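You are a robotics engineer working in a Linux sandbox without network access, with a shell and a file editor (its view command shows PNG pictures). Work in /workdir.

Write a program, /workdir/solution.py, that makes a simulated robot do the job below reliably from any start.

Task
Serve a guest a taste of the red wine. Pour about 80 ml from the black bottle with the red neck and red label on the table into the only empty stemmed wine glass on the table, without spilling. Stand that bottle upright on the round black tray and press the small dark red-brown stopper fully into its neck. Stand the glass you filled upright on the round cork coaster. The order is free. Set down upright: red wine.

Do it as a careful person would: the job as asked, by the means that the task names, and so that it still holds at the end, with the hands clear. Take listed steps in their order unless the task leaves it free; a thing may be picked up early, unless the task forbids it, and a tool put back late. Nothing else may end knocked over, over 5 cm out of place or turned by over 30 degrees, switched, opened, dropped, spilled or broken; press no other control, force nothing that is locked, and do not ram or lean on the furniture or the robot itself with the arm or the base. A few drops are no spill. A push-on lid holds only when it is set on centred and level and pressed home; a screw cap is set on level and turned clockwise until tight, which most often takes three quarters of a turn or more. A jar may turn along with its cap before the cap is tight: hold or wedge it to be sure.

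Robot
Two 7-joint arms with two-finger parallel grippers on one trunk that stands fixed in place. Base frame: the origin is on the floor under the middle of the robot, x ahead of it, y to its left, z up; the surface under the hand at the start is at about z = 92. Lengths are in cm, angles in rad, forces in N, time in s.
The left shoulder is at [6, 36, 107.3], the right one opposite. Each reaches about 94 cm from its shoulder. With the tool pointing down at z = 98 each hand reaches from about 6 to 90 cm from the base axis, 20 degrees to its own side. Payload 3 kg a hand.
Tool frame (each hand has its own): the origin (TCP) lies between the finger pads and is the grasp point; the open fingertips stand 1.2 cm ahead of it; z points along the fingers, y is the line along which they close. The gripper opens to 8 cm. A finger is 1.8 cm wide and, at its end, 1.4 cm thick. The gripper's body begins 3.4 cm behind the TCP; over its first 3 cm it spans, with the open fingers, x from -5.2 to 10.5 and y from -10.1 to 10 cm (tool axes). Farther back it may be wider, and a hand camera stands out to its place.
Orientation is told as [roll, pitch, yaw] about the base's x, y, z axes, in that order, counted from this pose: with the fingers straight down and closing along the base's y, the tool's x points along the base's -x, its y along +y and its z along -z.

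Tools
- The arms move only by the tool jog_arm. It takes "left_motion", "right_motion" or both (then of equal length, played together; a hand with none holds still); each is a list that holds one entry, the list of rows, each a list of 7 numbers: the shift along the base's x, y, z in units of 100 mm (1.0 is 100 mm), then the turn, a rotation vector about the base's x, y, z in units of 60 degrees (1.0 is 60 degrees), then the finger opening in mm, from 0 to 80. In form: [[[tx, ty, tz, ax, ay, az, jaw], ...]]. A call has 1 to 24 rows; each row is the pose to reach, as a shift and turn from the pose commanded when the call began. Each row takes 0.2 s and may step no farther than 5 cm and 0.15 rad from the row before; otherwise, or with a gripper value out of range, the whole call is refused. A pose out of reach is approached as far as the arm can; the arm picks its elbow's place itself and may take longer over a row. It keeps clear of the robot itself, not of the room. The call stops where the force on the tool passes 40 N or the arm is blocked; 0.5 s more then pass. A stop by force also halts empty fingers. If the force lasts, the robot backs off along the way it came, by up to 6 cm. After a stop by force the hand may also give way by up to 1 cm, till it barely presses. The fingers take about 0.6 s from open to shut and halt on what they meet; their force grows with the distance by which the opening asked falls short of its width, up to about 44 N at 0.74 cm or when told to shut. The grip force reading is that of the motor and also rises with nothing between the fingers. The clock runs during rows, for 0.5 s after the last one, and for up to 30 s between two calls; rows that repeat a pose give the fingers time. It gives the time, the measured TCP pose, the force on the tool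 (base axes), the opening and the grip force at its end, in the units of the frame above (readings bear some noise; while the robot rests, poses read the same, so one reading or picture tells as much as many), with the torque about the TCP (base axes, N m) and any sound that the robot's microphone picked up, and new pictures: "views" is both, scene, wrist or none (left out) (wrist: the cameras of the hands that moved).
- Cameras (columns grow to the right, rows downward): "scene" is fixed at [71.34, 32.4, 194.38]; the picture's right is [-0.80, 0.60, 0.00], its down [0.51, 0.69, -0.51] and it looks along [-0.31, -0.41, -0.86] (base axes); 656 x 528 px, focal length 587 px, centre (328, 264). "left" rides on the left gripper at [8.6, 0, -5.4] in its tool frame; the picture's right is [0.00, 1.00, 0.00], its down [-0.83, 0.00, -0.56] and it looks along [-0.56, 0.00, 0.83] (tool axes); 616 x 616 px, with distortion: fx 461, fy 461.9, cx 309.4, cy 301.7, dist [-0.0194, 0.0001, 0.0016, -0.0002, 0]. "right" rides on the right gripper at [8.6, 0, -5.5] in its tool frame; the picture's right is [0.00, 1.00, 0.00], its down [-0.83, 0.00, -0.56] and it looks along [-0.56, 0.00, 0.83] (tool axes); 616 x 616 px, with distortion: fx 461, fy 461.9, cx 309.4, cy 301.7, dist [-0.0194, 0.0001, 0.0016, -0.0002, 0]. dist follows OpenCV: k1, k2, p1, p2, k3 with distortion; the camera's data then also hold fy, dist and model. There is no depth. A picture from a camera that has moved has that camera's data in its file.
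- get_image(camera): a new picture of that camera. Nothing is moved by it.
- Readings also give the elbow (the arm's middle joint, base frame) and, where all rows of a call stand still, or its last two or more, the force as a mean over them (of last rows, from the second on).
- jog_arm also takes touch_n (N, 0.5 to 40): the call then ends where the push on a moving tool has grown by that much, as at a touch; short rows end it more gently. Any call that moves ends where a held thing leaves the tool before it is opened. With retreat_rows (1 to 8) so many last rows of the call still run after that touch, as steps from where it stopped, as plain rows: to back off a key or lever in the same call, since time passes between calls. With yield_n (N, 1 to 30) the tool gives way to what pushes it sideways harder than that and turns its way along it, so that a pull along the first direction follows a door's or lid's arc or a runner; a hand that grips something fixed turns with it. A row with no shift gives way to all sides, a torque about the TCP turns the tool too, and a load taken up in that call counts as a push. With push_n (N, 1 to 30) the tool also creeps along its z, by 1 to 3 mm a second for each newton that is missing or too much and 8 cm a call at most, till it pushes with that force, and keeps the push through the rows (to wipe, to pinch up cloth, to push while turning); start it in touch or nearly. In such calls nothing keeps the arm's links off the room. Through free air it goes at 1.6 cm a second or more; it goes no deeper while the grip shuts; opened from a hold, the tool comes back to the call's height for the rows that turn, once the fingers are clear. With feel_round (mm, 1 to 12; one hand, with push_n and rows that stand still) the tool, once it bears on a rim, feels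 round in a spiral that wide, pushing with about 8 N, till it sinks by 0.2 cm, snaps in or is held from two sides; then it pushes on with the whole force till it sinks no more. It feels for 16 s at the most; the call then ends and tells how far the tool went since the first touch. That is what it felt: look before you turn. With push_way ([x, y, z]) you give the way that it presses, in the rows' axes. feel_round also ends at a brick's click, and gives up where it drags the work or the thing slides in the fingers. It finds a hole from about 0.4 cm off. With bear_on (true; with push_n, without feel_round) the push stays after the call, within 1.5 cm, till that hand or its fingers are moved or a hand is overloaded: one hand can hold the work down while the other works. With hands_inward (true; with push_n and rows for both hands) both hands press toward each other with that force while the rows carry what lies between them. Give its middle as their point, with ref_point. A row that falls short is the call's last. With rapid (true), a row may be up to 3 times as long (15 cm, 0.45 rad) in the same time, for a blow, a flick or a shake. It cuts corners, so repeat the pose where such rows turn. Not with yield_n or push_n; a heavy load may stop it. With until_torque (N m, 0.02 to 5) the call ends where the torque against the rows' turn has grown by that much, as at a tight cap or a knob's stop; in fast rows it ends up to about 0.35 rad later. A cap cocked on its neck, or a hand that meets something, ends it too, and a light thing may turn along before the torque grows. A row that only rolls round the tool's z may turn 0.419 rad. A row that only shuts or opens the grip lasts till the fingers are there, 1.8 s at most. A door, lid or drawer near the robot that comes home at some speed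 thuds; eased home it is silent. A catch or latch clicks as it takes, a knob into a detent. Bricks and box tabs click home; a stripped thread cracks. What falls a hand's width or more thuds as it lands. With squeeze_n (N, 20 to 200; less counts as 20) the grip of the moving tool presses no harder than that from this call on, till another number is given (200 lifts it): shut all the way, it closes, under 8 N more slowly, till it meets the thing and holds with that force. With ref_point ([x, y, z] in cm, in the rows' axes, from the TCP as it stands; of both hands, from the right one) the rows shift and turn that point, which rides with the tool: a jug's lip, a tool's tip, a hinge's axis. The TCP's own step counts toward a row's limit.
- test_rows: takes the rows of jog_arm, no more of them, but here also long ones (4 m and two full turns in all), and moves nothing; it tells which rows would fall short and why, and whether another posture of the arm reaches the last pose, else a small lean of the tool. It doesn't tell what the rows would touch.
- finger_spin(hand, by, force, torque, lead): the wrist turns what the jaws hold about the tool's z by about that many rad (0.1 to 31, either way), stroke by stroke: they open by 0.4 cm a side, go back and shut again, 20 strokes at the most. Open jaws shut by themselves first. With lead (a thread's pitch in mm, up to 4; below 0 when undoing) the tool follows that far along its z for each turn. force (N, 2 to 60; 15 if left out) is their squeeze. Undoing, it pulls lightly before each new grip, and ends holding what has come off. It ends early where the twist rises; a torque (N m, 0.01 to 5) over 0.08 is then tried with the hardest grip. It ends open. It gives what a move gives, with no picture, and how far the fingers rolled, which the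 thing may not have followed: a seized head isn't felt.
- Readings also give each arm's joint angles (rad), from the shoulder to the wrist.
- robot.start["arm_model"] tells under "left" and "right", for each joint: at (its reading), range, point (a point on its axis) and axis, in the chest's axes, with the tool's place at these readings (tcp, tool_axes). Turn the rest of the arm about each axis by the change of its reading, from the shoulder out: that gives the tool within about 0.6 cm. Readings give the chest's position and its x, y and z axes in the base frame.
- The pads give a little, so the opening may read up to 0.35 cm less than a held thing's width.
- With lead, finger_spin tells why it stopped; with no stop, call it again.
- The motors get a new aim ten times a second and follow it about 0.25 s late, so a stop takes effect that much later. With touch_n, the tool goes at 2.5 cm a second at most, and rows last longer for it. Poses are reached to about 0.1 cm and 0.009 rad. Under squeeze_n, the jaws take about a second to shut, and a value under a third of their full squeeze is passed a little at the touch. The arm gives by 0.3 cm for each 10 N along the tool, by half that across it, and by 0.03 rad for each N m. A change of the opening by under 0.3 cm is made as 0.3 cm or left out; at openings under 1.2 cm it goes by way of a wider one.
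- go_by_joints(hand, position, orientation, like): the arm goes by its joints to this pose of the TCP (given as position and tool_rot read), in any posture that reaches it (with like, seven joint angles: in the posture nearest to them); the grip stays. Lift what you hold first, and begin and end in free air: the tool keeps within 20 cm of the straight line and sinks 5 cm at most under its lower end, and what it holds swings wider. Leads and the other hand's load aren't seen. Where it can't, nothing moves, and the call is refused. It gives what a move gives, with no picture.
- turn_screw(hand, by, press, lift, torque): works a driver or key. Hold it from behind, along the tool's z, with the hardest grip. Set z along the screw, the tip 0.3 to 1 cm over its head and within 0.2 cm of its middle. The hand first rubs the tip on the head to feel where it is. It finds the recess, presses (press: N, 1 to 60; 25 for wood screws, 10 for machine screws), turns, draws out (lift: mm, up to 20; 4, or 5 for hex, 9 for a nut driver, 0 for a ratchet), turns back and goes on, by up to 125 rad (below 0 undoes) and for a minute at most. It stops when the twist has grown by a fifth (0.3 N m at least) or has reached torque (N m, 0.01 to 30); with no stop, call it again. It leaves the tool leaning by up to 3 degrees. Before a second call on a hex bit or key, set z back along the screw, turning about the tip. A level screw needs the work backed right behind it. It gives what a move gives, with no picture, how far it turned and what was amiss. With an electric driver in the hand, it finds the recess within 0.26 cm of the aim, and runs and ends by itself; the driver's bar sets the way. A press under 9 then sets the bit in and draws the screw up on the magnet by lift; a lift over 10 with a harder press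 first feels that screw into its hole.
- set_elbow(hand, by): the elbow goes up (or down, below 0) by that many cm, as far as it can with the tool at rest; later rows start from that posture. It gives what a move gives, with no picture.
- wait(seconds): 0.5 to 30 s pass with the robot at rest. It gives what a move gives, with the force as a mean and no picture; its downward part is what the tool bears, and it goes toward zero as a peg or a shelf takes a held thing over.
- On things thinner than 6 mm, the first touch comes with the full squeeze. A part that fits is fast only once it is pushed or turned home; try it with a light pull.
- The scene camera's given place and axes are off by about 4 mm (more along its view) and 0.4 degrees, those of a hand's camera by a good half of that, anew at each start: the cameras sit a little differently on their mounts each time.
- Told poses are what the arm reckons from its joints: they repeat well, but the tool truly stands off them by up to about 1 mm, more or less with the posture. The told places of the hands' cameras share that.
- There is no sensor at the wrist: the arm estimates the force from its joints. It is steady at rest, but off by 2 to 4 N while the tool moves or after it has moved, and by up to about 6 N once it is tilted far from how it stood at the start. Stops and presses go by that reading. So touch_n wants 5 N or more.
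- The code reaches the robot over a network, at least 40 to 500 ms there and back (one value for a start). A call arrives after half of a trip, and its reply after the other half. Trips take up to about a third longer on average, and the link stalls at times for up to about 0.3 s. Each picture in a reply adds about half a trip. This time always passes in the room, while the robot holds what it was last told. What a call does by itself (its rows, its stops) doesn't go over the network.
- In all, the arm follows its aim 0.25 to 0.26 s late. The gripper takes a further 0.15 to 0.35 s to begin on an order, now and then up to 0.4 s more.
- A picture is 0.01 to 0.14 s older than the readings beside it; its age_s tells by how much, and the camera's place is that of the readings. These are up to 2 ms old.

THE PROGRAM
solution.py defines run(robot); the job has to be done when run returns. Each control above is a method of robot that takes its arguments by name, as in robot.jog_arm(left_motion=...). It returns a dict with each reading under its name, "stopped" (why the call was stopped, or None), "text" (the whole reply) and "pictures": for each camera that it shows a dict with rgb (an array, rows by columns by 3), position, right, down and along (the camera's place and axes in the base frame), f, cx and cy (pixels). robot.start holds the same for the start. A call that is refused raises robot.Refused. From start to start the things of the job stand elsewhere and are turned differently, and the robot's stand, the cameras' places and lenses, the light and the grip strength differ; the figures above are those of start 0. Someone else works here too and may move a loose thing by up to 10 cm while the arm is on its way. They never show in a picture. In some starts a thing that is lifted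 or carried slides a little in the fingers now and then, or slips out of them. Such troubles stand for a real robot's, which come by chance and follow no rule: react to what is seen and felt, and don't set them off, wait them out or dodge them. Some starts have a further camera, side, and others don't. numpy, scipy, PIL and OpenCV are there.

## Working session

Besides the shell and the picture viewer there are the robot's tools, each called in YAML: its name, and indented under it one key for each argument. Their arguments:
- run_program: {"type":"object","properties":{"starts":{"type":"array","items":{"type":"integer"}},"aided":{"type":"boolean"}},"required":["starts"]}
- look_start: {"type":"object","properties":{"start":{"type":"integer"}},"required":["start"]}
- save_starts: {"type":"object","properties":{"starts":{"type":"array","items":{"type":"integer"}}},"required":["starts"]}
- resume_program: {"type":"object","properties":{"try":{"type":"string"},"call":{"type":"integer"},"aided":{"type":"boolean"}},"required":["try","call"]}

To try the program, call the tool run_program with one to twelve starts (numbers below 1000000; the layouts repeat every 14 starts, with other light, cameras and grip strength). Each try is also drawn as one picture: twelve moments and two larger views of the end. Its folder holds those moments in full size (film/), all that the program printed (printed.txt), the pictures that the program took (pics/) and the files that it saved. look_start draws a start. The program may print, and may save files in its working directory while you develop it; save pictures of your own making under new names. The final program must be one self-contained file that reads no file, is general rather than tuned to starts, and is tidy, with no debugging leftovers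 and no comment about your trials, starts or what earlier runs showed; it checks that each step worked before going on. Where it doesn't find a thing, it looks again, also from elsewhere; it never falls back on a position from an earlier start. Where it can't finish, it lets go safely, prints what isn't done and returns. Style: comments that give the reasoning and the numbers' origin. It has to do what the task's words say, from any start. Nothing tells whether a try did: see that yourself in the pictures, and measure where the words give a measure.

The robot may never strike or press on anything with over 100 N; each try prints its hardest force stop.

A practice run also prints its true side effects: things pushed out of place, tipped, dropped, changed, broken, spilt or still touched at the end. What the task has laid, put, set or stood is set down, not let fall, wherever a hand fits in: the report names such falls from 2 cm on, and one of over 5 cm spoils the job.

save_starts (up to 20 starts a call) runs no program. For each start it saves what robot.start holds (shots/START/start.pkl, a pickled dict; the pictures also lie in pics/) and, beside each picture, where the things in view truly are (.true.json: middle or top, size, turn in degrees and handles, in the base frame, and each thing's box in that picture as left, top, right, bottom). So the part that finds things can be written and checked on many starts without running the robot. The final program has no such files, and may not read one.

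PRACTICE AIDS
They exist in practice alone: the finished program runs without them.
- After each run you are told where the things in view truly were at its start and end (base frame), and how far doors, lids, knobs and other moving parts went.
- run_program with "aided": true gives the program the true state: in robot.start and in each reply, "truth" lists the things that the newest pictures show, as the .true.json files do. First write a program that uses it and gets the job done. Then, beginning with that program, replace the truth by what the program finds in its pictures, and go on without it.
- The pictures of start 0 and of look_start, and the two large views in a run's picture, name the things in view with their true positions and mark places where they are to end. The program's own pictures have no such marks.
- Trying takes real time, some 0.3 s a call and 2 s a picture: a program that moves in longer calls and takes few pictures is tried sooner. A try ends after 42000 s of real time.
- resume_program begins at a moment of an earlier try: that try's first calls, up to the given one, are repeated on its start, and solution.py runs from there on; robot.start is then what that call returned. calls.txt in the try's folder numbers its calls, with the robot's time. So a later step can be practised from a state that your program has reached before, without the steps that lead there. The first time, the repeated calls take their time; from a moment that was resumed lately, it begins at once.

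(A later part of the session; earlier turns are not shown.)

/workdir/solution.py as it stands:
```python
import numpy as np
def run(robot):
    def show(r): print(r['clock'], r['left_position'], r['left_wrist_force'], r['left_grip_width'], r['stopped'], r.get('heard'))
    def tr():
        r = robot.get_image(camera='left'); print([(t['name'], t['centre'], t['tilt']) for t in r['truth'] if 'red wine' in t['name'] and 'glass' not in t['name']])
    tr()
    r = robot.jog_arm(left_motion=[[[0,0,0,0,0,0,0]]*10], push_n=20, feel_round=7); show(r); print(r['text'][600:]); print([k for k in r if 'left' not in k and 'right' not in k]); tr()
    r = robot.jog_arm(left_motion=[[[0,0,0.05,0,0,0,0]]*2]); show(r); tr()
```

```bash
cd /workdir/dev; cat build.sh; wc -l src/*.py; cat src/a_head.py src/b_view.py
```

```text
#!/bin/bash
cd /workdir/dev
if [ -z "$1" ]; then cat src/*.py > ../solution.py; else cat src/*.py hooks.py "$@" > ../solution.py; fi
python3 -m py_compile ../solution.py
  104 src/a_head.py
  137 src/b_view.py
  134 src/c_find.py
   89 src/d_room.py
  206 src/e_arm.py
  158 src/f_pour.py
  377 src/g_job.py
 1205 total
"""Serve a taste of red wine with the two-armed robot.

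The empty glass and the bottle are first brought to the tray, where both hands reach
them and nothing stands in the way. The right hand pours while the left hand's camera
reads the level. Then the bottle is stood on the tray and stoppered, and the glass is
taken to the coaster.

Lengths are in cm, forces in N and angles in degrees unless noted. Heights of things
count from their foot. Their shapes were measured in close pictures and with the jaws.
"""
import warnings

import cv2
import numpy as np
from scipy import ndimage, sparse
from scipy.sparse.csgraph import dijkstra
from scipy.spatial.transform import Rotation

HANDS = ("left", "right")
UP = np.array([0.0, 0.0, 1.0])
TABLE_Z = 92.0                          # as told; checked against the pictures
AREA = (16.0, 104.0, -62.0, 56.0)       # x and y limits of what the arms can work on

# Outlines as (height, radius) pairs.
GLASS_FOOT = [(0.2, 3.85)]
GLASS_BOWL = [(9.5, 1.9), (10, 2.45), (11, 3.3), (12, 3.8), (13, 4.1), (14, 4.27), (15, 4.3),
              (16, 4.27), (17, 4.15), (18, 4.0), (19, 3.8), (20, 3.6), (21.2, 3.3)]
GLASS_H, BOTTLE_H, STOPPER_H, PLUG_H = 21.2, 33.3, 3.4, 1.7
BOTTLE_R, TRAY_FLOOR, COASTER_H = 3.75, 0.4, 0.6


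class Trouble(Exception):
    """A step can't be finished."""


# ---------------------------------------------------------------- geometry

FINGERS_DOWN = np.diag([-1.0, 1.0, -1.0])


def turn(vector):
    return cv2.Rodrigues(np.asarray(vector, float))[0]


def turn_between(start, end):
    return Rotation.from_matrix(end @ start.T).as_rotvec()


def axes_of(rpy):
    return Rotation.from_euler("xyz", rpy).as_matrix() @ FINGERS_DOWN


def rpy_of(axes):
    with warnings.catch_warnings():         # level fingers sit at the Euler angles' pole
        warnings.simplefilter("ignore")
        return Rotation.from_matrix(axes @ FINGERS_DOWN).as_euler("xyz")


def aim(heading, dip, roll):
    """Tool axes for fingers that point along heading and dip below the level.

    At roll 0 the camera is under the hand, at +-180 on top of it.
    """
    heading, dip, roll = np.radians([heading, dip, roll])
    return turn([0, 0, heading]) @ turn([0, dip - np.pi / 2, 0]) @ FINGERS_DOWN @ turn([0, 0, roll])


def pose_of(place, axes):
    """A pose is (x, y, z, heading, dip, roll) of the TCP, with the angles of aim()."""
    heading = bearing(axes[:, 2])
    dip = -np.degrees(np.arcsin(axes[2, 2]))
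    return np.array([*place, heading, dip, bearing(axes[:, 0] @ aim(heading, dip, 0)) % 360])


def pose_at(place, like):
    return np.append(place, like[3:])


def toward(heading):
    heading = np.radians(heading)
    return np.stack([np.cos(heading), np.sin(heading)], -1)


def bearing(vector):
    return np.degrees(np.arctan2(vector[..., 1], vector[..., 0]))


def length(vector):
    return np.linalg.norm(vector, axis=-1)


def grid(box, step):
    xs, ys = np.arange(box[0], box[1], step), np.arange(box[2], box[3], step)
    return np.stack(np.meshgrid(xs, ys, indexing="ij"), -1)


def at_height(xy, z):
    xy = np.asarray(xy, float)
    return np.concatenate([xy, np.broadcast_to(z, xy.shape[:-1])[..., None]], -1)


def circle(centre, radius, count=72):
    return centre + at_height(radius * toward(np.arange(count) * 360.0 / count), 0.0)


# ---------------------------------------------------------------- pictures

def blur(image, sigma):
    return cv2.GaussianBlur(image, (0, 0), sigma)


def sample(image, pixels):
    """Interpolated values of an image at an array of (column, row) places; 0 outside it."""
    flat = np.nan_to_num(pixels).reshape(-1, 2).astype(np.float32)
    padded = np.resize(flat, (-(-len(flat) // 1000), 1000, 2))      # remap wants short rows
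    values = cv2.remap(image, padded, None, cv2.INTER_LINEAR)
    return values.reshape(-1, *image.shape[2:])[:len(flat)].reshape(pixels.shape[:-1] + image.shape[2:])


def ramp(value, low, high):
    return np.clip((value - low) / (high - low), 0, 1)


# The corner where a dark pad meets its white finger: its place in the tool frame with
# open jaws, its mean pixel over many camera mountings, and its two edges in pixels.
PAD_CORNER = np.array([0.9, 4.91, -0.65])
PAD_PIXELS = np.array([[40.8, 495.0], [576.7, 494.8]])
PAD_EDGES = np.array([[29.5, -56.0], [28.5, 49.0]])
# What a finger hides, as points in the tool frame counted from its pad's face.
FINGER = np.array([[x, y, z] for x in (-1.3, 1.3) for y, z in ((-0.3, 1.6), (1.6, 1.6), (-0.3, -1.2), (4.5, -3.4), (1.2, -3.4))])


class Mount:
    """Where a hand's camera sits, in the tool frame."""

    def __init__(self, picture, tool):
        self.axes = np.array([picture["right"], picture["down"], picture["along"]]) @ tool[1]
        self.place = (np.array(picture["position"]) - tool[0]) @ tool[1]

    def calibrate(self, views):
        """Correct the place from where the open fingers show in these views.

        The told place is off by some 2 mm, too much for the 3 mm of play round the glass.
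        The fingers are so near that their shift in the picture is due to the place alone.
        """
        pixels = []
        for side in (0, 1):
            places = PAD_PIXELS[side] + grid((-45, 45.1, -45, 45.1), 0.5).reshape(-1, 2)
            pixels.append(places[sum(view.pad_corner_fit(places, side) for view in views).argmax()])
        rays = (np.array(pixels) - views[0].centre) / views[0].focal
        rays /= 1 + views[0].dist[0] * (rays ** 2).sum(1, keepdims=True)
        depth = 2 * PAD_CORNER[1] / (rays[1, 0] - rays[0, 0])
        place = PAD_CORNER * [1, 0, 1] - depth * np.append(rays.mean(0), 1) @ self.axes
        if abs(pixels[0][1] - pixels[1][1]) < 10 and length(place - self.place) < 1.1:
            self.place = place


class View:
    """One picture of a hand camera, with the measures that the finders work on."""

    def __init__(self, picture, tool, opening, mount):
        self.rgb, self.tool, self.mount = picture["rgb"], tool, mount
        self.axes = mount.axes @ tool[1].T
        self.focal = np.array([picture["f"], picture.get("fy", picture["f"])])
        self.centre = np.array([picture["cx"], picture["cy"]])
        self.dist = picture.get("dist", np.zeros(5))
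        # Logarithms make contrast and colour independent of exposure and colour cast.
        self.log = np.log(self.rgb.astype(np.float32) + 8)
        self.free = np.zeros(self.rgb.shape[:2], np.float32)
        self.free[3:-3, 3:-3] = 1
        for side in (-1, 1):
            finger = (FINGER + [0, opening / 2, 0]) * [1, side, 1]
            self.free *= 1 - self.cover(tool[0] + finger @ tool[1].T)
        self.layers = {}

    @property
    def eye(self):
        return self.tool[0] + self.tool[1] @ self.mount.place

    def project(self, points):
        """Pixels of points; far outside the picture for points beside or behind the camera."""
        local = (np.asarray(points, float) - self.eye) @ self.axes.T
        depth = np.maximum(local[..., 2:], 0.3 * length(local)[..., None] + 1e-6)
        x, y = np.moveaxis(local[..., :2] / depth, -1, 0)
        k1, k2, p1, p2, _ = self.dist
        r2 = x * x + y * y
        gain = 1 + r2 * (k1 + r2 * k2)
        bent = np.stack([x * gain + 2 * p1 * x * y + p2 * (r2 + 2 * x * x),
                         y * gain + 2 * p2 * x * y + p1 * (r2 + 2 * y * y)], -1)
        return np.where(local[..., 2:] > 0, self.centre + self.focal * bent, -1e3)

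    def cover(self, points):
        """A mask of what the hull of these points covers."""
        hull = cv2.convexHull(self.project(points).astype(np.float32))
        return cv2.fillConvexPoly(np.zeros_like(self.free), hull.astype(np.int32), 1)

    def layer(self, name):
        if not self.layers:
            self.make_layers()
        return self.layers[name]

    def make_layers(self):
        red, green, blue = np.moveaxis(blur(self.log, 1.2), -1, 0)
        colour = np.stack([(red + green + blue) / 3, red - green, green - blue], -1)
        # Colours are told against the table's own. It is the commonest brown on the
        # near part of the table; (4.45, 0.2, 0.31) is that brown in average light.
        pixels = self.project(at_height(grid((24, 84, -40, 40), 0.5), TABLE_Z))
        seen = sample(colour, pixels)[sample(self.free, pixels) > 0.99]
        table = np.array([4.45, 0.2, 0.31])
        for reach in ((0.9, 0.14, 0.2), (0.5, 0.09, 0.14), (0.5, 0.09, 0.14)):
            alike = (np.abs(seen - table) < reach).all(1)
            if alike.sum() > 100:
                table = np.median(seen[alike], 0)
        light, reddish, yellowish = np.moveaxis(colour - table.astype(np.float32), -1, 0)
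        # The grain and shadows of the wood stay within these limits.
        wood = ((light > -0.8) & (light < 0.55) & (reddish > -0.1) & (yellowish > -0.17)
                & (yellowish < 0.3) & (np.abs(reddish - 0.4 * yellowish) < 0.09))
        sharp = blur(self.log, 0.8)
        self.layers = {
            "wood": wood.astype(np.float32),
            "grey": ramp(-reddish, 0.04, 0.11) * ramp(-light, -1.0, -0.8),
            "dark": ramp(-light, 0.3, 0.7),
            "bright": ramp(light, 0.4, 0.75),
            "red": ramp(reddish, 0.3, 0.6),
            "maroon": ramp(reddish - 0.6 * yellowish, 0.04, 0.14),
            "light": sharp.mean(2),
            "slope": np.dstack([cv2.Sobel(sharp, -1, 1, 0), cv2.Sobel(sharp, -1, 0, 1)]) / 8,
        }

    def pad_corner_fit(self, places, side):
        """How well each place shows both dark-to-light edges of a pad's corner."""
        mirror = np.array([1 - 2 * side, 1])
        light, fit = blur(self.log.mean(2), 0.8), 1.0
        for edge in PAD_EDGES:
            outward = np.array([-abs(edge[1]), edge[0] * np.sign(edge[1])]) / length(edge) * mirror
            line = places[:, None] + np.linspace(0.15, 0.9, 12)[:, None] * edge * mirror
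            inside = sample(np.ones_like(light), line + 1.2 * outward) > 0.99
            step = (sample(light, line + 1.2 * outward) - sample(light, line - 1.2 * outward)) * inside
            fit = fit * np.sqrt(np.maximum(step.sum(1) / np.maximum(inside.sum(1), 6), 0))
        return fit
```

```bash
cd /workdir/dev; cat src/c_find.py src/d_room.py
```

```text
# ---------------------------------------------------------------- finding things

# Every thing of the job is round and stands upright, so two numbers place it.
#   marks: (layer, height, inner radius, outer radius, wanted): that ring, seen in the plane
#          at that height, should show that layer (1) or not (0); "round" asks for edges
#          that run along the ring. They tell the thing from its neighbours.
#   parts: convex pieces whose outlines give the exact place.
#   least: the lowest score that is believed.
THINGS = {
    "tray": dict(
        marks=[("grey", 0.4, 0, 12, 1), ("wood", 2.4, 12.5, 14, 0), ("round", 2.4, 14.1, 14.5, 1)],
        parts=[[(2.4, 14.5)]], least=0.08),
    "coaster": dict(
        marks=[("bright", 0.6, 0, 4.6, 1), ("bright", 0.6, 5.4, 6.4, 0), ("round", 0.6, 4.8, 5.2, 1)],
        parts=[[(0, 5.0), (0.6, 5.0)]], least=0.07),
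    "stopper": dict(
        marks=[("maroon", 3.4, 0, 1.3, 1), ("maroon", 2.6, 2.6, 3.4, 0), ("round", 3.4, 1.45, 1.75, 1)],
        parts=[[(1.7, 1.6), (3.4, 1.6)]], least=0.04),
    "bottle": dict(
        marks=[("red", 28.6, 0, 0.7, 1), ("red", 30.4, 0, 0.7, 1), ("red", 29.5, 4.0, 5.0, 0), ("wood", 18, 0, 2.5, 0), ("round", 33.3, 1.3, 1.7, 1)],
        parts=[[(26.5, 1.52), (33.0, 1.56)], [(32.85, 1.6)], [(33.3, 0.95)]], least=0.008),
    "glass": dict(
        marks=[("round", 21.2, 3.15, 3.35, 1), ("round", 0.2, 3.7, 3.95, 1), ("wood", 11.5, 0, 2.5, 1), ("red", 11.5, 0, 2.5, 0)],
        parts=[[(21.2, 3.25)], GLASS_BOWL, GLASS_FOOT], least=0.009),
    # On the tray, grey shows through the bowl as well as wood, and the foot hardly shows.
    "moved glass": dict(
        marks=[("round", 21.2, 3.15, 3.35, 1), ("round", 14, 4.15, 4.55, 1), ("dark", 11.5, 0, 2.5, 0), ("red", 11.5, 0, 2.5, 0)],
        parts=[[(21.2, 3.25)], GLASS_BOWL, GLASS_FOOT], least=0.014),
    "filled glass": dict(
        marks=[("round", 21.2, 3.15, 3.35, 1), ("dark", 11.5, 0, 2.5, 1), ("red", 11.5, 0, 2.5, 0)],
        parts=[[(21.2, 3.25)], GLASS_BOWL, GLASS_BOWL[:4]], least=0.04),
    "stoppered bottle": dict(
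        marks=[("red", 28.6, 0, 0.7, 1), ("red", 29.5, 4.0, 5.0, 0), ("maroon", 35.0, 0, 1.3, 1), ("round", 35.0, 1.45, 1.75, 1)],
        parts=[[(26.5, 1.52), (33.3, 1.52), (35.0, 1.6)], [(35.0, 1.6)]], least=0.008),
}


def mark_map(views, mark, floor, box, step):
    """Mean over the views of how well one mark is met, for a thing at each place of the box."""
    layer, height, inner, outer, wanted = mark
    cells = int(outer / step) + 2
    offsets = grid((-cells, cells + 0.5, -cells, cells + 0.5), 1.0) * step
    radius = length(offsets)
    ring = (ramp(radius, inner - step, inner) * ramp(-radius, -outer - step, -outer)).astype(np.float32)
    ring /= ring.sum()
    spin = 2 * np.radians(bearing(offsets))
    places = grid(box, step)
    wider = places[0, 0] + (grid((0, places.shape[0] + 2 * cells, 0, places.shape[1] + 2 * cells), 1.0) - cells) * step

    def spread(image, kernel):
        return cv2.filter2D(image, -1, kernel.astype(np.float32))[cells:-cells, cells:-cells]

    total = cover = 0.0
    for view in views:
        pixels = view.project(at_height(wider, floor + height))
        free = sample(view.free, pixels)
        if layer == "round":
            # The edge direction as a doubled angle: light and dark lines count alike, and
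            # straight wood grain cancels round the ring. 0.03 is the slope of mere grain.
            light = sample(view.layer("light"), pixels)
            gx, gy = cv2.Sobel(light, -1, 0, 1) / 8, cv2.Sobel(light, -1, 1, 0) / 8
            weight = free / (blur(gx * gx + gy * gy, 0.8) + 0.03 ** 2)
            met = (spread(blur(gx * gx - gy * gy, 0.8) * weight, ring * np.cos(spin))
                   + spread(blur(2 * gx * gy, 0.8) * weight, ring * np.sin(spin)))
            met = cv2.dilate(met, np.ones((3, 3), np.uint8))    # views disagree by a cell
        else:
            shown = sample(view.layer(layer), pixels)
            met = spread((shown if wanted else 1 - shown) * free, ring)
        total, cover = total + met, cover + spread(free, ring)
    return np.maximum(total, 0) / (cover + 0.1 * len(views))


def outline(view, part, foot, lean=np.eye(3)):
    """Points on the edge of a convex part as this view sees it, and the edge's normals in pixels."""
    points = np.vstack([circle(height * UP, radius) for height, radius in part]) @ lean.T + foot
    pixels = view.project(points)
    corners = cv2.convexHull(pixels.astype(np.float32), returnPoints=False).ravel()
    corners = np.append(corners, corners[0])
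    run = np.append(0, np.cumsum(length(np.diff(pixels[corners], axis=0))))
    even = np.linspace(0, run[-1], 100, endpoint=False)
    points = np.stack([np.interp(even, run, values) for values in points[corners].T], -1)
    pixels = view.project(points)
    along = np.roll(pixels, -1, 0) - np.roll(pixels, 1, 0)
    return points, along[:, ::-1] * [1, -1] / (length(along)[:, None] + 1e-9)


def edge_fit(views, parts, foot, shifts, lean=np.eye(3)):
    """How sharply the views show the parts' outlines for the thing at foot plus each shift."""
    total = cover = 0.0
    for view in views:
        for part in parts:
            points, normals = outline(view, part, foot, lean)
            pixels = view.project(points + shifts[:, None])
            slope = view.layer("slope")
            gx, gy = sample(slope[..., :3], pixels), sample(slope[..., 3:], pixels)
            across = length(gx * normals[:, :1] + gy * normals[:, 1:])
            along = length(gx * normals[:, 1:] - gy * normals[:, :1])
            # Saturating, so that a few glints don't outweigh a faint but whole edge.
            edge = np.maximum(across - along, 0)
            free = sample(view.free, pixels)
            total, cover = total + (edge / (edge + 0.08) * free).sum(1), cover + free.sum(1)
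    return total / (cover + 20)


def refine(views, parts, foot, reach=0.9, free_height=False):
    """The foot that fits the outlines best, by ever finer search, and the fit's quality."""
    foot = np.array(foot, float)
    for span, count in ((reach, 13), (reach / 5, 7), (reach / 15, 7)):
        steps = np.linspace(-span, span, count)
        shifts = np.stack(np.meshgrid(steps, steps, steps if free_height else [0.0]), -1).reshape(-1, 3)
        fit = edge_fit(views, parts, foot, shifts)
        foot += shifts[fit.argmax()]
    return foot, fit.max()


def find(views, name, floor, box, taken=()):
    """The likeliest foot of a thing within the box and away from taken places, and its score."""
    thing = THINGS[name]
    # A glass's rim is a line of 2 pixels, so the search grid's cells may span 1.5 at most.
    top = max(mark[1] for mark in thing["marks"])
    middle = np.array([np.mean(box[:2]), np.mean(box[2:]), floor + top])
    step = np.clip(min(1.5 * length(view.eye - middle) / view.focal[0] for view in views), 0.06, 0.2)
    step = 0.2 if box == AREA else step
    score = np.prod([mark_map(views, mark, floor, box, step) for mark in thing["marks"]], 0)
    places, found = grid(box, step), []
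    for place in taken:
        score[length(places - place[:2]) < 5] = 0
    for _ in range(4):
        best = np.unravel_index(score.argmax(), score.shape)
        foot, fit = refine(views, thing["parts"], at_height(places[best], floor), 4.5 * step)
        found.append((foot, score[best] * fit))
        score[length(places - places[best]) < 2] = 0
    return max(found, key=lambda item: item[1])

# ---------------------------------------------------------------- keeping clear

# The hand as spheres (x, y, z, radius) in the tool frame: fingers, palm, camera, wrist.
HAND_BALLS = np.array([
    [0, 5, 0, 1.3], [0, -5, 0, 1.3], [0, 7.6, -5.8, 2.6], [0, -7.6, -5.8, 2.6], [0, 3.5, -6, 2.8],
    [0, -3.5, -6, 2.8], [-3.3, 0, -5.8, 2.2], [9.2, 0, -6.2, 2.2], [0, 0, -13, 5], [0, 0, -20, 5.5]])
# The loose things as upright cylinders (bottom, top, radius).
BULK = {"glass": [(0, 9, 3.85), (9, GLASS_H, 4.3)], "stopper": [(0, STOPPER_H, 1.6)],
        "bottle": [(0, 23, BOTTLE_R), (23, BOTTLE_H + 1.7, 1.7)]}
WANTED_GAP = 4.0


def load_balls(name, height, up):
    """Spheres in the tool frame for a thing that is held at that height; up is its axis there."""
    return [np.append((level - height) * up, radius) for bottom, top, radius in BULK[name]
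            for level in np.linspace(bottom + radius, max(top - radius, bottom + radius), 3)]


class Room:
    """What stands on the table, and ways between it."""

    def __init__(self, views, at, floor, shoulders):
        """Carve the space over the table: a spot with bare wood or the tray behind it in some view is empty."""
        self.at, self.floor, self.shoulders = at, floor, shoulders
        self.cells = grid(AREA, 1.0)
        heights = np.arange(38.0)
        spots = at_height(np.repeat(self.cells[:, :, None], len(heights), 2), floor + heights)
        seen, empty = 0, False
        for view in views:
            pixels = view.project(spots)
            shown = sample(view.free, pixels) > 0.99
            bare = np.maximum(view.layer("wood"), view.cover(circle(at["tray"] + 1.2 * UP, 15.5)))
            seen, empty = seen + shown, empty | shown & (sample(blur(bare, 3), pixels) > 0.9)
        full = (seen >= 2) & ~empty
        # High spots often have no table behind them; believe those that something below bears.
        borne = ndimage.binary_dilation(full[:, :, 12:16].any(2))
        full[:, :, 16:] = np.logical_and.accumulate(full[:, :, 16:] & borne[:, :, None], 2)
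        full[:, :, :3] = False
        for name, radius in (("tray", 16), ("coaster", 8), ("stopper", 5), ("glass", 6.5), ("bottle", 6)):
            full[length(self.cells - at[name][:2]) < radius] = False
        self.distance = ndimage.distance_transform_edt(~full) if full.any() else np.full(full.shape, 99.0)

    def crowding(self, hand, name, poses, load=()):
        """A cost for how near the hand at these poses comes to anything but the named thing.

        The poses share their dip and roll; load holds further spheres in the tool frame.
        """
        balls = np.vstack([HAND_BALLS, *load])
        level, radii = balls[:, :3] @ aim(0, *poses[0, 4:]).T, balls[:, 3]
        ahead, left = toward(poses[:, 3:4]), toward(poses[:, 3:4] + 90)
        centres = poses[:, None, :3] + at_height(ahead * level[:, :1] + left * level[:, 1:2], level[:, 2])
        cells = np.moveaxis(centres - [AREA[0], AREA[2], self.floor], -1, 0)
        to_clutter = ndimage.map_coordinates(self.distance, cells, order=1, mode="nearest") - radii
        # The job's own things, and the other arm's upright first link, are known for sure.
        solids = [(self.at[other], top, radius) for other in BULK if other != name for _, top, radius in BULK[other]]
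        solids += [(place, 35, 8.0) for other, place in self.shoulders.items() if other != hand]
        to_known = np.min([np.maximum(length(centres[..., :2] - foot[:2]) - radius, centres[..., 2] - foot[2] - top)
                           for foot, top, radius in solids], 0) - radii
        lack = [np.maximum(WANTED_GAP - gaps.min(1), 0) for gaps in (to_clutter, to_known)]
        return 0.3 * lack[0] ** 2 + lack[1] ** 2 + 50 * np.maximum(lack[1] - WANTED_GAP + 1, 0)

    def route(self, hand, name, start, end, height):
        """Poses along the shortest roomy way from start to end, for a thing held at that height."""
        def poses_at(places):
            gone, left = length(places - start[:2]), length(places - end[:2])
            share = (gone / (gone + left + 1e-9))[:, None]
            return np.hstack([places, (start + share * (end - start))[:, 2:]])

        places = self.cells.reshape(-1, 2)
        cost = 1 + self.crowding(hand, name, poses_at(places), load_balls(name, height, UP @ aim(*start[3:])))
        index = np.arange(len(places)).reshape(self.cells.shape[:2])
        inner = index[2:-2, 2:-2].ravel()
        steps = [(1, 0), (0, 1), (1, 1), (1, -1), (2, 1), (1, 2), (2, -1), (1, -2)]
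        here = np.tile(inner, len(steps))
        there = np.concatenate([inner + dx * index.shape[1] + dy for dx, dy in steps])
        weights = length(places[here] - places[there]) * (cost[here] + cost[there])
        graph = sparse.csr_matrix((weights, (here, there)), shape=(len(places),) * 2)
        first, last = (inner[length(places[inner] - pose[:2]).argmin()] for pose in (start, end))
        previous = dijkstra(graph, directed=False, indices=last, return_predecessors=True)[1]
        nodes = [first]
        while nodes[-1] != last:
            nodes.append(previous[nodes[-1]])
        way = np.vstack([start[:2], places[nodes[1:-1]], end[:2]])
        way[1:-1] = ndimage.gaussian_filter1d(way, 1.5, axis=0, mode="nearest")[1:-1]
        poses = poses_at(way)
        poses[0], poses[-1] = start, end
        return poses
```

```bash
cd /workdir/dev; cat src/e_arm.py
```

```text
# ---------------------------------------------------------------- arms

class Chain:
    """One arm's kinematics, to learn beforehand which poses it reaches and in what posture."""

    def __init__(self, start, hand):
        model = start["arm_model"][hand]
        chest, origin = np.array(start["chest axes"]).T, np.array(start["chest position"])
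        self.rest, self.limits = np.array(model["at"]), np.array(model["range"]).T
        self.points = np.array(model["point"]) @ chest.T + origin
        self.axes = np.array(model["axis"]) @ chest.T
        self.tcp = chest @ np.array(model["tcp"]) + origin
        self.tool = chest @ np.array(model["tool_axes"]).T
        self.shoulder = self.points[0]
        self.side = np.sign(self.shoulder[1])

    def outward(self, xy):
        """The heading from the shoulder to a place."""
        return bearing(np.asarray(xy) - self.shoulder[:2])

    def forward(self, joints):
        rotation, shift, points, axes = np.eye(3), np.zeros(3), [], []
        for point, axis, angle in zip(self.points, self.axes, joints - self.rest):
            points.append(rotation @ point + shift)
            axes.append(rotation @ axis)
            step = turn(axes[-1] * angle)
            rotation, shift = step @ rotation, step @ (shift - points[-1]) + points[-1]
        return rotation @ self.tcp + shift, rotation @ self.tool, np.array(points), np.array(axes)

    def solve(self, pose, seed):
        """Joint angles near the seed for a pose, 0.15 rad or more from every stop; else None."""
        joints, wanted = np.array(seed, float), aim(*pose[3:])
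        low, high = self.limits[0] + 0.15, self.limits[1] - 0.15
        low[1] = -0.8                       # the robot refuses to lay its elbow farther back
        low[3] = 0.6                        # the elbow straightens at 0.47 rad
        for _ in range(60):
            tcp, tool, points, axes = self.forward(joints)
            error = np.append((pose[:3] - tcp) / 30, turn_between(tool, wanted))
            if np.abs(error).max() < 3e-3:
                return joints
            jacobian = np.vstack([np.cross(axes, tcp - points).T / 30, axes.T])
            step = jacobian.T @ np.linalg.solve(jacobian @ jacobian.T + 2e-3 * np.eye(6), error)
            joints = np.clip(joints + step * min(1, 0.3 / np.abs(step).max()), low, high)
        return None

    def posture(self, poses):
        """Joint angles for the first pose from which the arm can go on through the others; else None."""
        out = np.radians(self.outward(poses[0][:2])) * np.sign(self.axes[0, 2])
        way = np.vstack([poses[0], *(np.linspace(start, end, 6)[1:] for start, end in zip(poses, poses[1:]))])
        found = []
        # The wrist bent down (camera up or down), or folded to either side for level fingers.
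        for wrist in ((0, 1.4, -2.9), (0, 1.4, 0), (-2.1, 1.3, -0.6), (2.1, 1.3, 0.6)):
            chain = [[out, 0.0, 0.0, 1.8, *wrist]]
            for pose in way:
                chain.append(self.solve(pose, chain[-1]))
                # A leap between two near poses means that the wrist would have to flip.
                if chain[-1] is None or len(chain) > 2 and np.abs(chain[-1] - chain[-2]).max() > 0.7:
                    break
            else:
                # A twisted upper arm (third joint) lowers the elbow toward the table.
                strain = np.abs(np.array(chain[1:])[:, [2, 4]]).max(0) @ [1.0, 0.3]
                found.append((strain, chain[1]))
        return min(found, key=lambda item: item[0])[1] if found else None


class Slipped(Trouble):
    """A held thing left the fingers."""


class Arms:
    """The robot's controls in terms of poses."""

    def __init__(self, robot):
        self.robot, self.readings = robot, robot.start
        self.chains = {hand: Chain(robot.start, hand) for hand in HANDS}
        self.mounts = {hand: Mount(robot.start["pictures"][hand], self.tool(hand)) for hand in HANDS}
        self.pose = {hand: np.append(self.tool(hand)[0], [0, 90, 0]) for hand in HANDS}
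        self.jaw = {hand: 80 for hand in HANDS}
        self.held = {hand: None for hand in HANDS}      # the opening, while it holds something

    def call(self, control, **arguments):
        try:
            self.readings = getattr(self.robot, control)(**arguments)
        except self.robot.Refused as refusal:
            raise Trouble(f"{control} was refused: {refusal}") from None
        return self.readings["stopped"]

    def tool(self, hand):
        return np.array(self.readings[hand + "_position"]), axes_of(self.readings[hand + "_tool_rot"])

    def opening(self, hand):
        return self.readings[hand + "_grip_width"]

    def view(self, hand, picture):
        return View(picture, self.tool(hand), self.opening(hand), self.mounts[hand])

    def look(self, hand, settle=True):
        if settle:
            self.call("wait", seconds=0.5)
        return self.view(hand, self.robot.get_image(camera=hand)["pictures"][hand])

    def rows(self, hand, poses, origin):
        """Poses as jog_arm's rows: shifts in units of 10 cm, turns in units of 60 degrees."""
        return [[[*map(float, (pose[:3] - origin[0]) / 10),
                  *map(float, turn_between(origin[1], aim(*pose[3:])) / np.radians(60)), self.jaw[hand]]
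                 for pose in poses]]

    def check_hold(self, hand):
        if self.held[hand] is not None and self.opening(hand) < self.held[hand] - 1.0:
            self.held[hand] = None
            raise Slipped(f"the {hand} hand lost its hold")

    def follow(self, hand, way, pace=3.0, spin=6.0, **options):
        """Move through poses, easing in and out, by at most pace cm and spin degrees a row.

        Returns whether a touch that was asked for ended the move.
        """
        way = np.vstack([np.append(self.tool(hand)[0], self.pose[hand][3:]), way])
        steps = np.diff(way, axis=0)
        effort = np.maximum(length(steps[:, :3]) / pace, np.abs(steps[:, 3:]).sum(1) / spin)
        effort = np.append(0, np.cumsum(effort + 1e-6))
        while effort[-1] > 0:
            # A call has 24 rows, and easing makes the middle ones 1.5 times as long as the mean.
            reach = min(effort[-1], 16)
            share = np.linspace(0, 1, int(np.ceil(1.5 * reach)) + 1)[1:]
            marks = reach * share ** 2 * (3 - 2 * share)
            poses = np.stack([np.interp(marks, effort, values) for values in way.T], -1)
            stopped = self.call("jog_arm", **{hand + "_motion": self.rows(hand, poses, self.tool(hand))}, **options)
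            place, axes = self.tool(hand)
            misses = [length(pose[:3] - place) + 20 * length(turn_between(axes, aim(*pose[3:]))) for pose in poses]
            self.pose[hand] = np.append(place, poses[np.argmin(misses)][3:]) if stopped or misses[-1] > 1.5 else poses[-1]
            if stopped and self.held[hand] is not None:
                self.call("wait", seconds=0.5)          # lets the jaws shut if they are empty
            self.check_hold(hand)
            if stopped and "touch_n" in options:
                return True
            if stopped or misses[-1] > 1.5:
                raise Trouble(f"the {hand} arm didn't get there: {stopped or 'it fell short'}")
            effort -= reach
        return False

    def shift(self, hand, by, **options):
        return self.follow(hand, [self.pose[hand] + np.append(by, [0, 0, 0])], **options)

    def nudge(self, hand, pose):
        """One short row, counted from the last aim so that the arm's small errors don't add up."""
        origin = self.pose[hand][:3], aim(*self.pose[hand][3:])
        stopped = self.call("jog_arm", **{hand + "_motion": self.rows(hand, [pose], origin)})
        self.pose[hand] = pose
        self.check_hold(hand)
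        if stopped:
            raise Trouble(f"the {hand} arm was stopped: {stopped}")

    def swing(self, hand, place, axes, posture, splits=2):
        """A move by the joints. One that the robot refuses as too sweeping is made in halves."""
        try:
            self.readings = self.robot.go_by_joints(hand=hand, position=place.tolist(),
                                                    orientation=rpy_of(axes).tolist(), like=posture.tolist())
        except self.robot.Refused:
            middle = (posture + self.readings[hand + "_joint angles"]) / 2
            halfway, turned = self.chains[hand].forward(middle)[:2]
            halfway[2] = (place[2] + self.tool(hand)[0][2]) / 2
            return (splits > 0 and self.swing(hand, halfway, turned, middle, splits - 1)
                    and self.swing(hand, place, axes, posture, splits - 1))
        if self.readings["stopped"]:
            self.pose[hand] = pose_of(*self.tool(hand))
            raise Trouble(f"the {hand} arm was stopped: {self.readings['stopped']}")
        return True

    def travel(self, hand, poses):
        """Go through free air to the first pose, in a posture that suits all of them."""
        chain, goal = self.chains[hand], poses[0]
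        # Joint moves don't go near full stretch; there they end short, and rows do the rest.
        for short in (0, 8, 16):
            entry = goal - [*(short * toward(chain.outward(goal[:2]))), 0, 0, 0, 0]
            posture = chain.posture([entry, *poses])
            if posture is not None and posture[3] > 0.9 and self.swing(hand, entry[:3], aim(*entry[3:]), posture):
                self.pose[hand] = entry
                if short:
                    self.follow(hand, [goal])
                return
        self.pose[hand] = pose_of(*self.tool(hand))
        raise Trouble(f"the {hand} arm finds no way to {np.round(goal[:3])}")

    def stand(self, hand, rows, **options):
        """Rows that keep the pose: time for the fingers, or for a push."""
        return self.call("jog_arm", **{hand + "_motion": [[[0, 0, 0, 0, 0, 0, self.jaw[hand]]] * rows]}, **options)

    def grip(self, hand, squeeze, width):
        """Shut the jaws on something of that width; they open again if it isn't there."""
        self.jaw[hand] = 0
        self.stand(hand, 3, squeeze_n=squeeze)
        if abs(self.opening(hand) - width) > 0.5:
            found = self.opening(hand)
            self.release(hand)
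            raise Trouble(f"the {hand} jaws shut to {found} cm, not to {width} cm")
        self.held[hand] = self.opening(hand)

    def release(self, hand):
        self.jaw[hand], self.held[hand] = 80, None
        for _ in range(3):
            self.stand(hand, 2)
            if self.opening(hand) > 7.85:
                break
```

```bash
cd /workdir/dev; cat src/f_pour.py
```

```text
# ---------------------------------------------------------------- pouring

SERVING = 80.0      # ml
# What the bowl holds (ml) up to a height, from its outline.
CAPACITY = np.array([(9.5, 0), (10, 6), (11, 29), (12, 64.5), (13, 109), (14, 159), (15, 212)])
# The mouth's way: tilt, how far left of the glass's axis, and height. It comes in over the
# rim before any wine can run, and stays 1 cm short because the stream arcs forward.
MOUTH_WAY = np.array([(0, -13.6, 36.6), (30, -6, 34.6), (55, -1, 26.4), (70, -1, 24.8), (90, -1.2, 23.8)])
BODY_GRIP = 12.6    # about the filled bottle's centre of mass; the palm then clears the tray's rim
DRY_TILT = 75.0     # even a full bottle keeps its wine up to about 80 degrees
EYE_LEVEL = 12.9    # just over the wine's surface, which then shows as a line
NECK = [(27.2, 1.52), (33.3, 1.52)]


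class Gauge:
    """Reads the wine in the glass from how far up the bowl has darkened."""

    def __init__(self, view, foot):
        self.heights = np.arange(9.6, 15, 0.04)
        radii = np.interp(self.heights, *np.transpose(GLASS_BOWL))
        across = at_height(toward(bearing(foot - view.eye) + 90), 0.0)
        spread = radii[:, None] * np.linspace(-0.75, 0.75, 61)
        self.points = foot + self.heights[:, None, None] * UP + spread[..., None] * across
        self.empty = self.light(view)
        # Where the room behind the bowl is as dark as wine, nothing can be told.
        self.weight = ramp(self.empty, 3.6, 4.3)

    def light(self, view):
        return sample(blur(view.log.mean(2), 1.0), view.project(self.points))

    def read(self, view):
        darker = ramp(self.empty - self.light(view), 0.2, 0.6)
        votes = ((darker - 0.5) * self.weight).mean(1)
        level = self.heights[np.append(0, np.cumsum(votes))[:-1].argmax()]
        return np.interp(level - 0.1, *CAPACITY.T)


class Pour:
    """The right hand tilts the bottle to the left over the glass; the left hand's camera watches."""

    def __init__(self, job):
        self.job, self.arms = job, job.arms
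        self.mouth = np.array([BOTTLE_H - BODY_GRIP, 0, 0.5])       # in the right tool's frame
        # With level fingers the right wrist rolls freely only when turned some 38 degrees outward.
        self.heading = self.arms.chains["right"].outward(job.at["tray"][:2] + [0, -6]) - 38

    @property
    def tilt(self):
        return 180 - self.arms.pose["right"][5]

    def pose(self, tilt):
        left, height = (np.interp(tilt, MOUTH_WAY[:, 0], values) for values in MOUTH_WAY.T[1:])
        mouth = self.job.at["glass"] + at_height(left * toward(self.heading + 90), height)
        return np.append(mouth - aim(self.heading, 0, 180 - tilt) @ self.mouth, [self.heading, 0, 180 - tilt])

    def tilt_to(self, tilt, spin=4.0):
        self.arms.follow("right", [self.pose(angle) for angle in np.linspace(self.tilt, tilt, 20)[1:]], spin=spin)

    def take_bottle(self):
        """Grasp the bottle round its body with level fingers, coming from behind."""
        job, arms = self.job, self.arms

        def pose(back, height=BODY_GRIP):
            return np.append(job.at["bottle"] + at_height(-back * toward(self.heading), height), [self.heading, 0, 180])

        planned = job.at["bottle"]
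        arms.travel("right", [pose(8, TRANSIT - 4), pose(8), pose(0.5), self.pose(45), self.pose(90)])
        arms.follow("right", [pose(8)], pace=4.5)
        job.confirm("left", "tray", "glass", "bottle")
        if length(job.at["bottle"] - planned) > 1.5:
            raise Trouble("the bottle was moved")
        # The body fills the jaws to 2.5 mm a side, so this hand's own camera has the last word.
        view = arms.look("right", settle=False)
        job.at["bottle"] = refine([view], [[(0, BOTTLE_R), (21, BOTTLE_R)]], job.at["bottle"], 0.7)[0]
        job.note("bottle", job.at["bottle"], 0, True)
        arms.follow("right", [pose(6)])
        if arms.follow("right", [pose(0.5)], pace=1.0, touch_n=7):
            raise Trouble("the hand met the bottle on its way round it")
        arms.grip("right", 200, 2 * BOTTLE_R)
        job.load["right"] = "bottle", BODY_GRIP, arms.pose["right"].copy()

    def watch(self):
        """Bring the left camera to the wine's level, 27 cm from the glass."""
        job, arms, choices = self.job, self.arms, []
        # From 60 degrees to the right, the bottle is never behind the bowl.
        for offset in (-60, -52, -68, -44, -76):
            heading = self.heading + offset
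            eye = job.at["glass"] + at_height(-27 * toward(heading), EYE_LEVEL)
            pose = np.append(eye - aim(heading, 36, 0) @ arms.mounts["left"].place, [heading, 36, 0])
            way = [pose + [0, 0, 26, 0, 0, 0], pose]
            if arms.chains["left"].posture(way) is not None:
                choices.append((job.room.crowding("left", None, pose[None])[0] + abs(offset + 60) / 8, way))
        if not choices:
            raise Trouble("the left camera can't be brought beside the glass")
        way = min(choices, key=lambda choice: choice[0])[1]
        arms.travel("left", way)
        arms.follow("left", way[1:], pace=4.0)
        return arms.look("left")

    def find_mouth(self, view, reach):
        """Where the mouth is in the right tool's frame; the bottle can only slide between the pads."""
        place, axes = self.arms.tool("right")
        lean = axes[:, [1, 2, 0]]
        foot = place + axes @ self.mouth - BOTTLE_H * axes[:, 0]
        slides = grid((-reach, reach + 0.01, -reach, reach + 0.01), 0.15).reshape(-1, 2)
        shifts = slides @ axes[:, [0, 2]].T
        foil = foot + np.linspace(27.8, 31.8, 9)[:, None] * axes[:, 0]
        red = sample(view.layer("red"), view.project(foil + shifts[:, None])).mean(1)
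        score = red * edge_fit([view], [NECK, NECK[1:]], foot, shifts, lean)
        self.job.note("mouth", self.mouth + np.insert(slides[score.argmax()], 1, 0), score.max(), True)
        return self.mouth + np.insert(slides[score.argmax()], 1, 0), score.max()

    def flow(self, gauge):
        """Tilt on by the gauge's readings, till the wine on its way will make up the serving."""
        arms, job, times, amounts = self.arms, self.job, [], []
        while self.tilt < 99:
            view = arms.look("left", settle=False)
            times.append(arms.readings["clock"])
            amounts.append(gauge.read(view))
            job.poured = amounts[-1]
            cycle = min(np.diff(times)[-3:], default=1.0)
            rate = max(amounts[-1] - np.interp(times[-1] - 2, times, amounts), 0) / 2
            job.note("flow", np.array([times[-1], self.tilt, amounts[-1], rate]), 0, True)
            if amounts[-1] + rate * (0.4 + 1.1 * cycle) >= SERVING:
                return
            wanted = np.clip((SERVING - amounts[-1]) / 4, 3, 7)
            step = np.clip(cycle * (0.05 * (wanted - rate) + rate / 45), -0.5, 0.5)
            arms.nudge("right", self.pose(self.tilt + step))
        raise Trouble("the bottle has run dry")

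    def run(self):
        job, arms = self.job, self.arms
        job.overlook("left", "tray")
        self.take_bottle()
        view = self.watch()
        job.note("glass", *refine([view], THINGS["glass"]["parts"], job.at["glass"], 0.8, True), True)
        arms.follow("right", [self.pose(0)], pace=1.0)
        try:
            self.tilt_to(DRY_TILT)
            view = arms.look("left")
            self.find_mouth(view, 3.0)
            gauge = Gauge(view, job.at["glass"])
            self.flow(gauge)
            self.tilt_to(DRY_TILT, spin=8.0)
            arms.call("wait", seconds=1.5)
            job.poured = gauge.read(arms.look("left"))
            job.note("poured", np.array([job.poured]), 0, True)
        finally:
            if job.poured > 20:
                job.kind["glass"] = "filled glass"
            if arms.held["right"] is not None:
                self.tilt_to(0)
        arms.follow("right", [job.load["right"][2] + [0, 0, 2, 0, 0, 0]])
        job.put("right")
        job.rise("left")
        job.confirm("left", "tray", "glass", "bottle")
```

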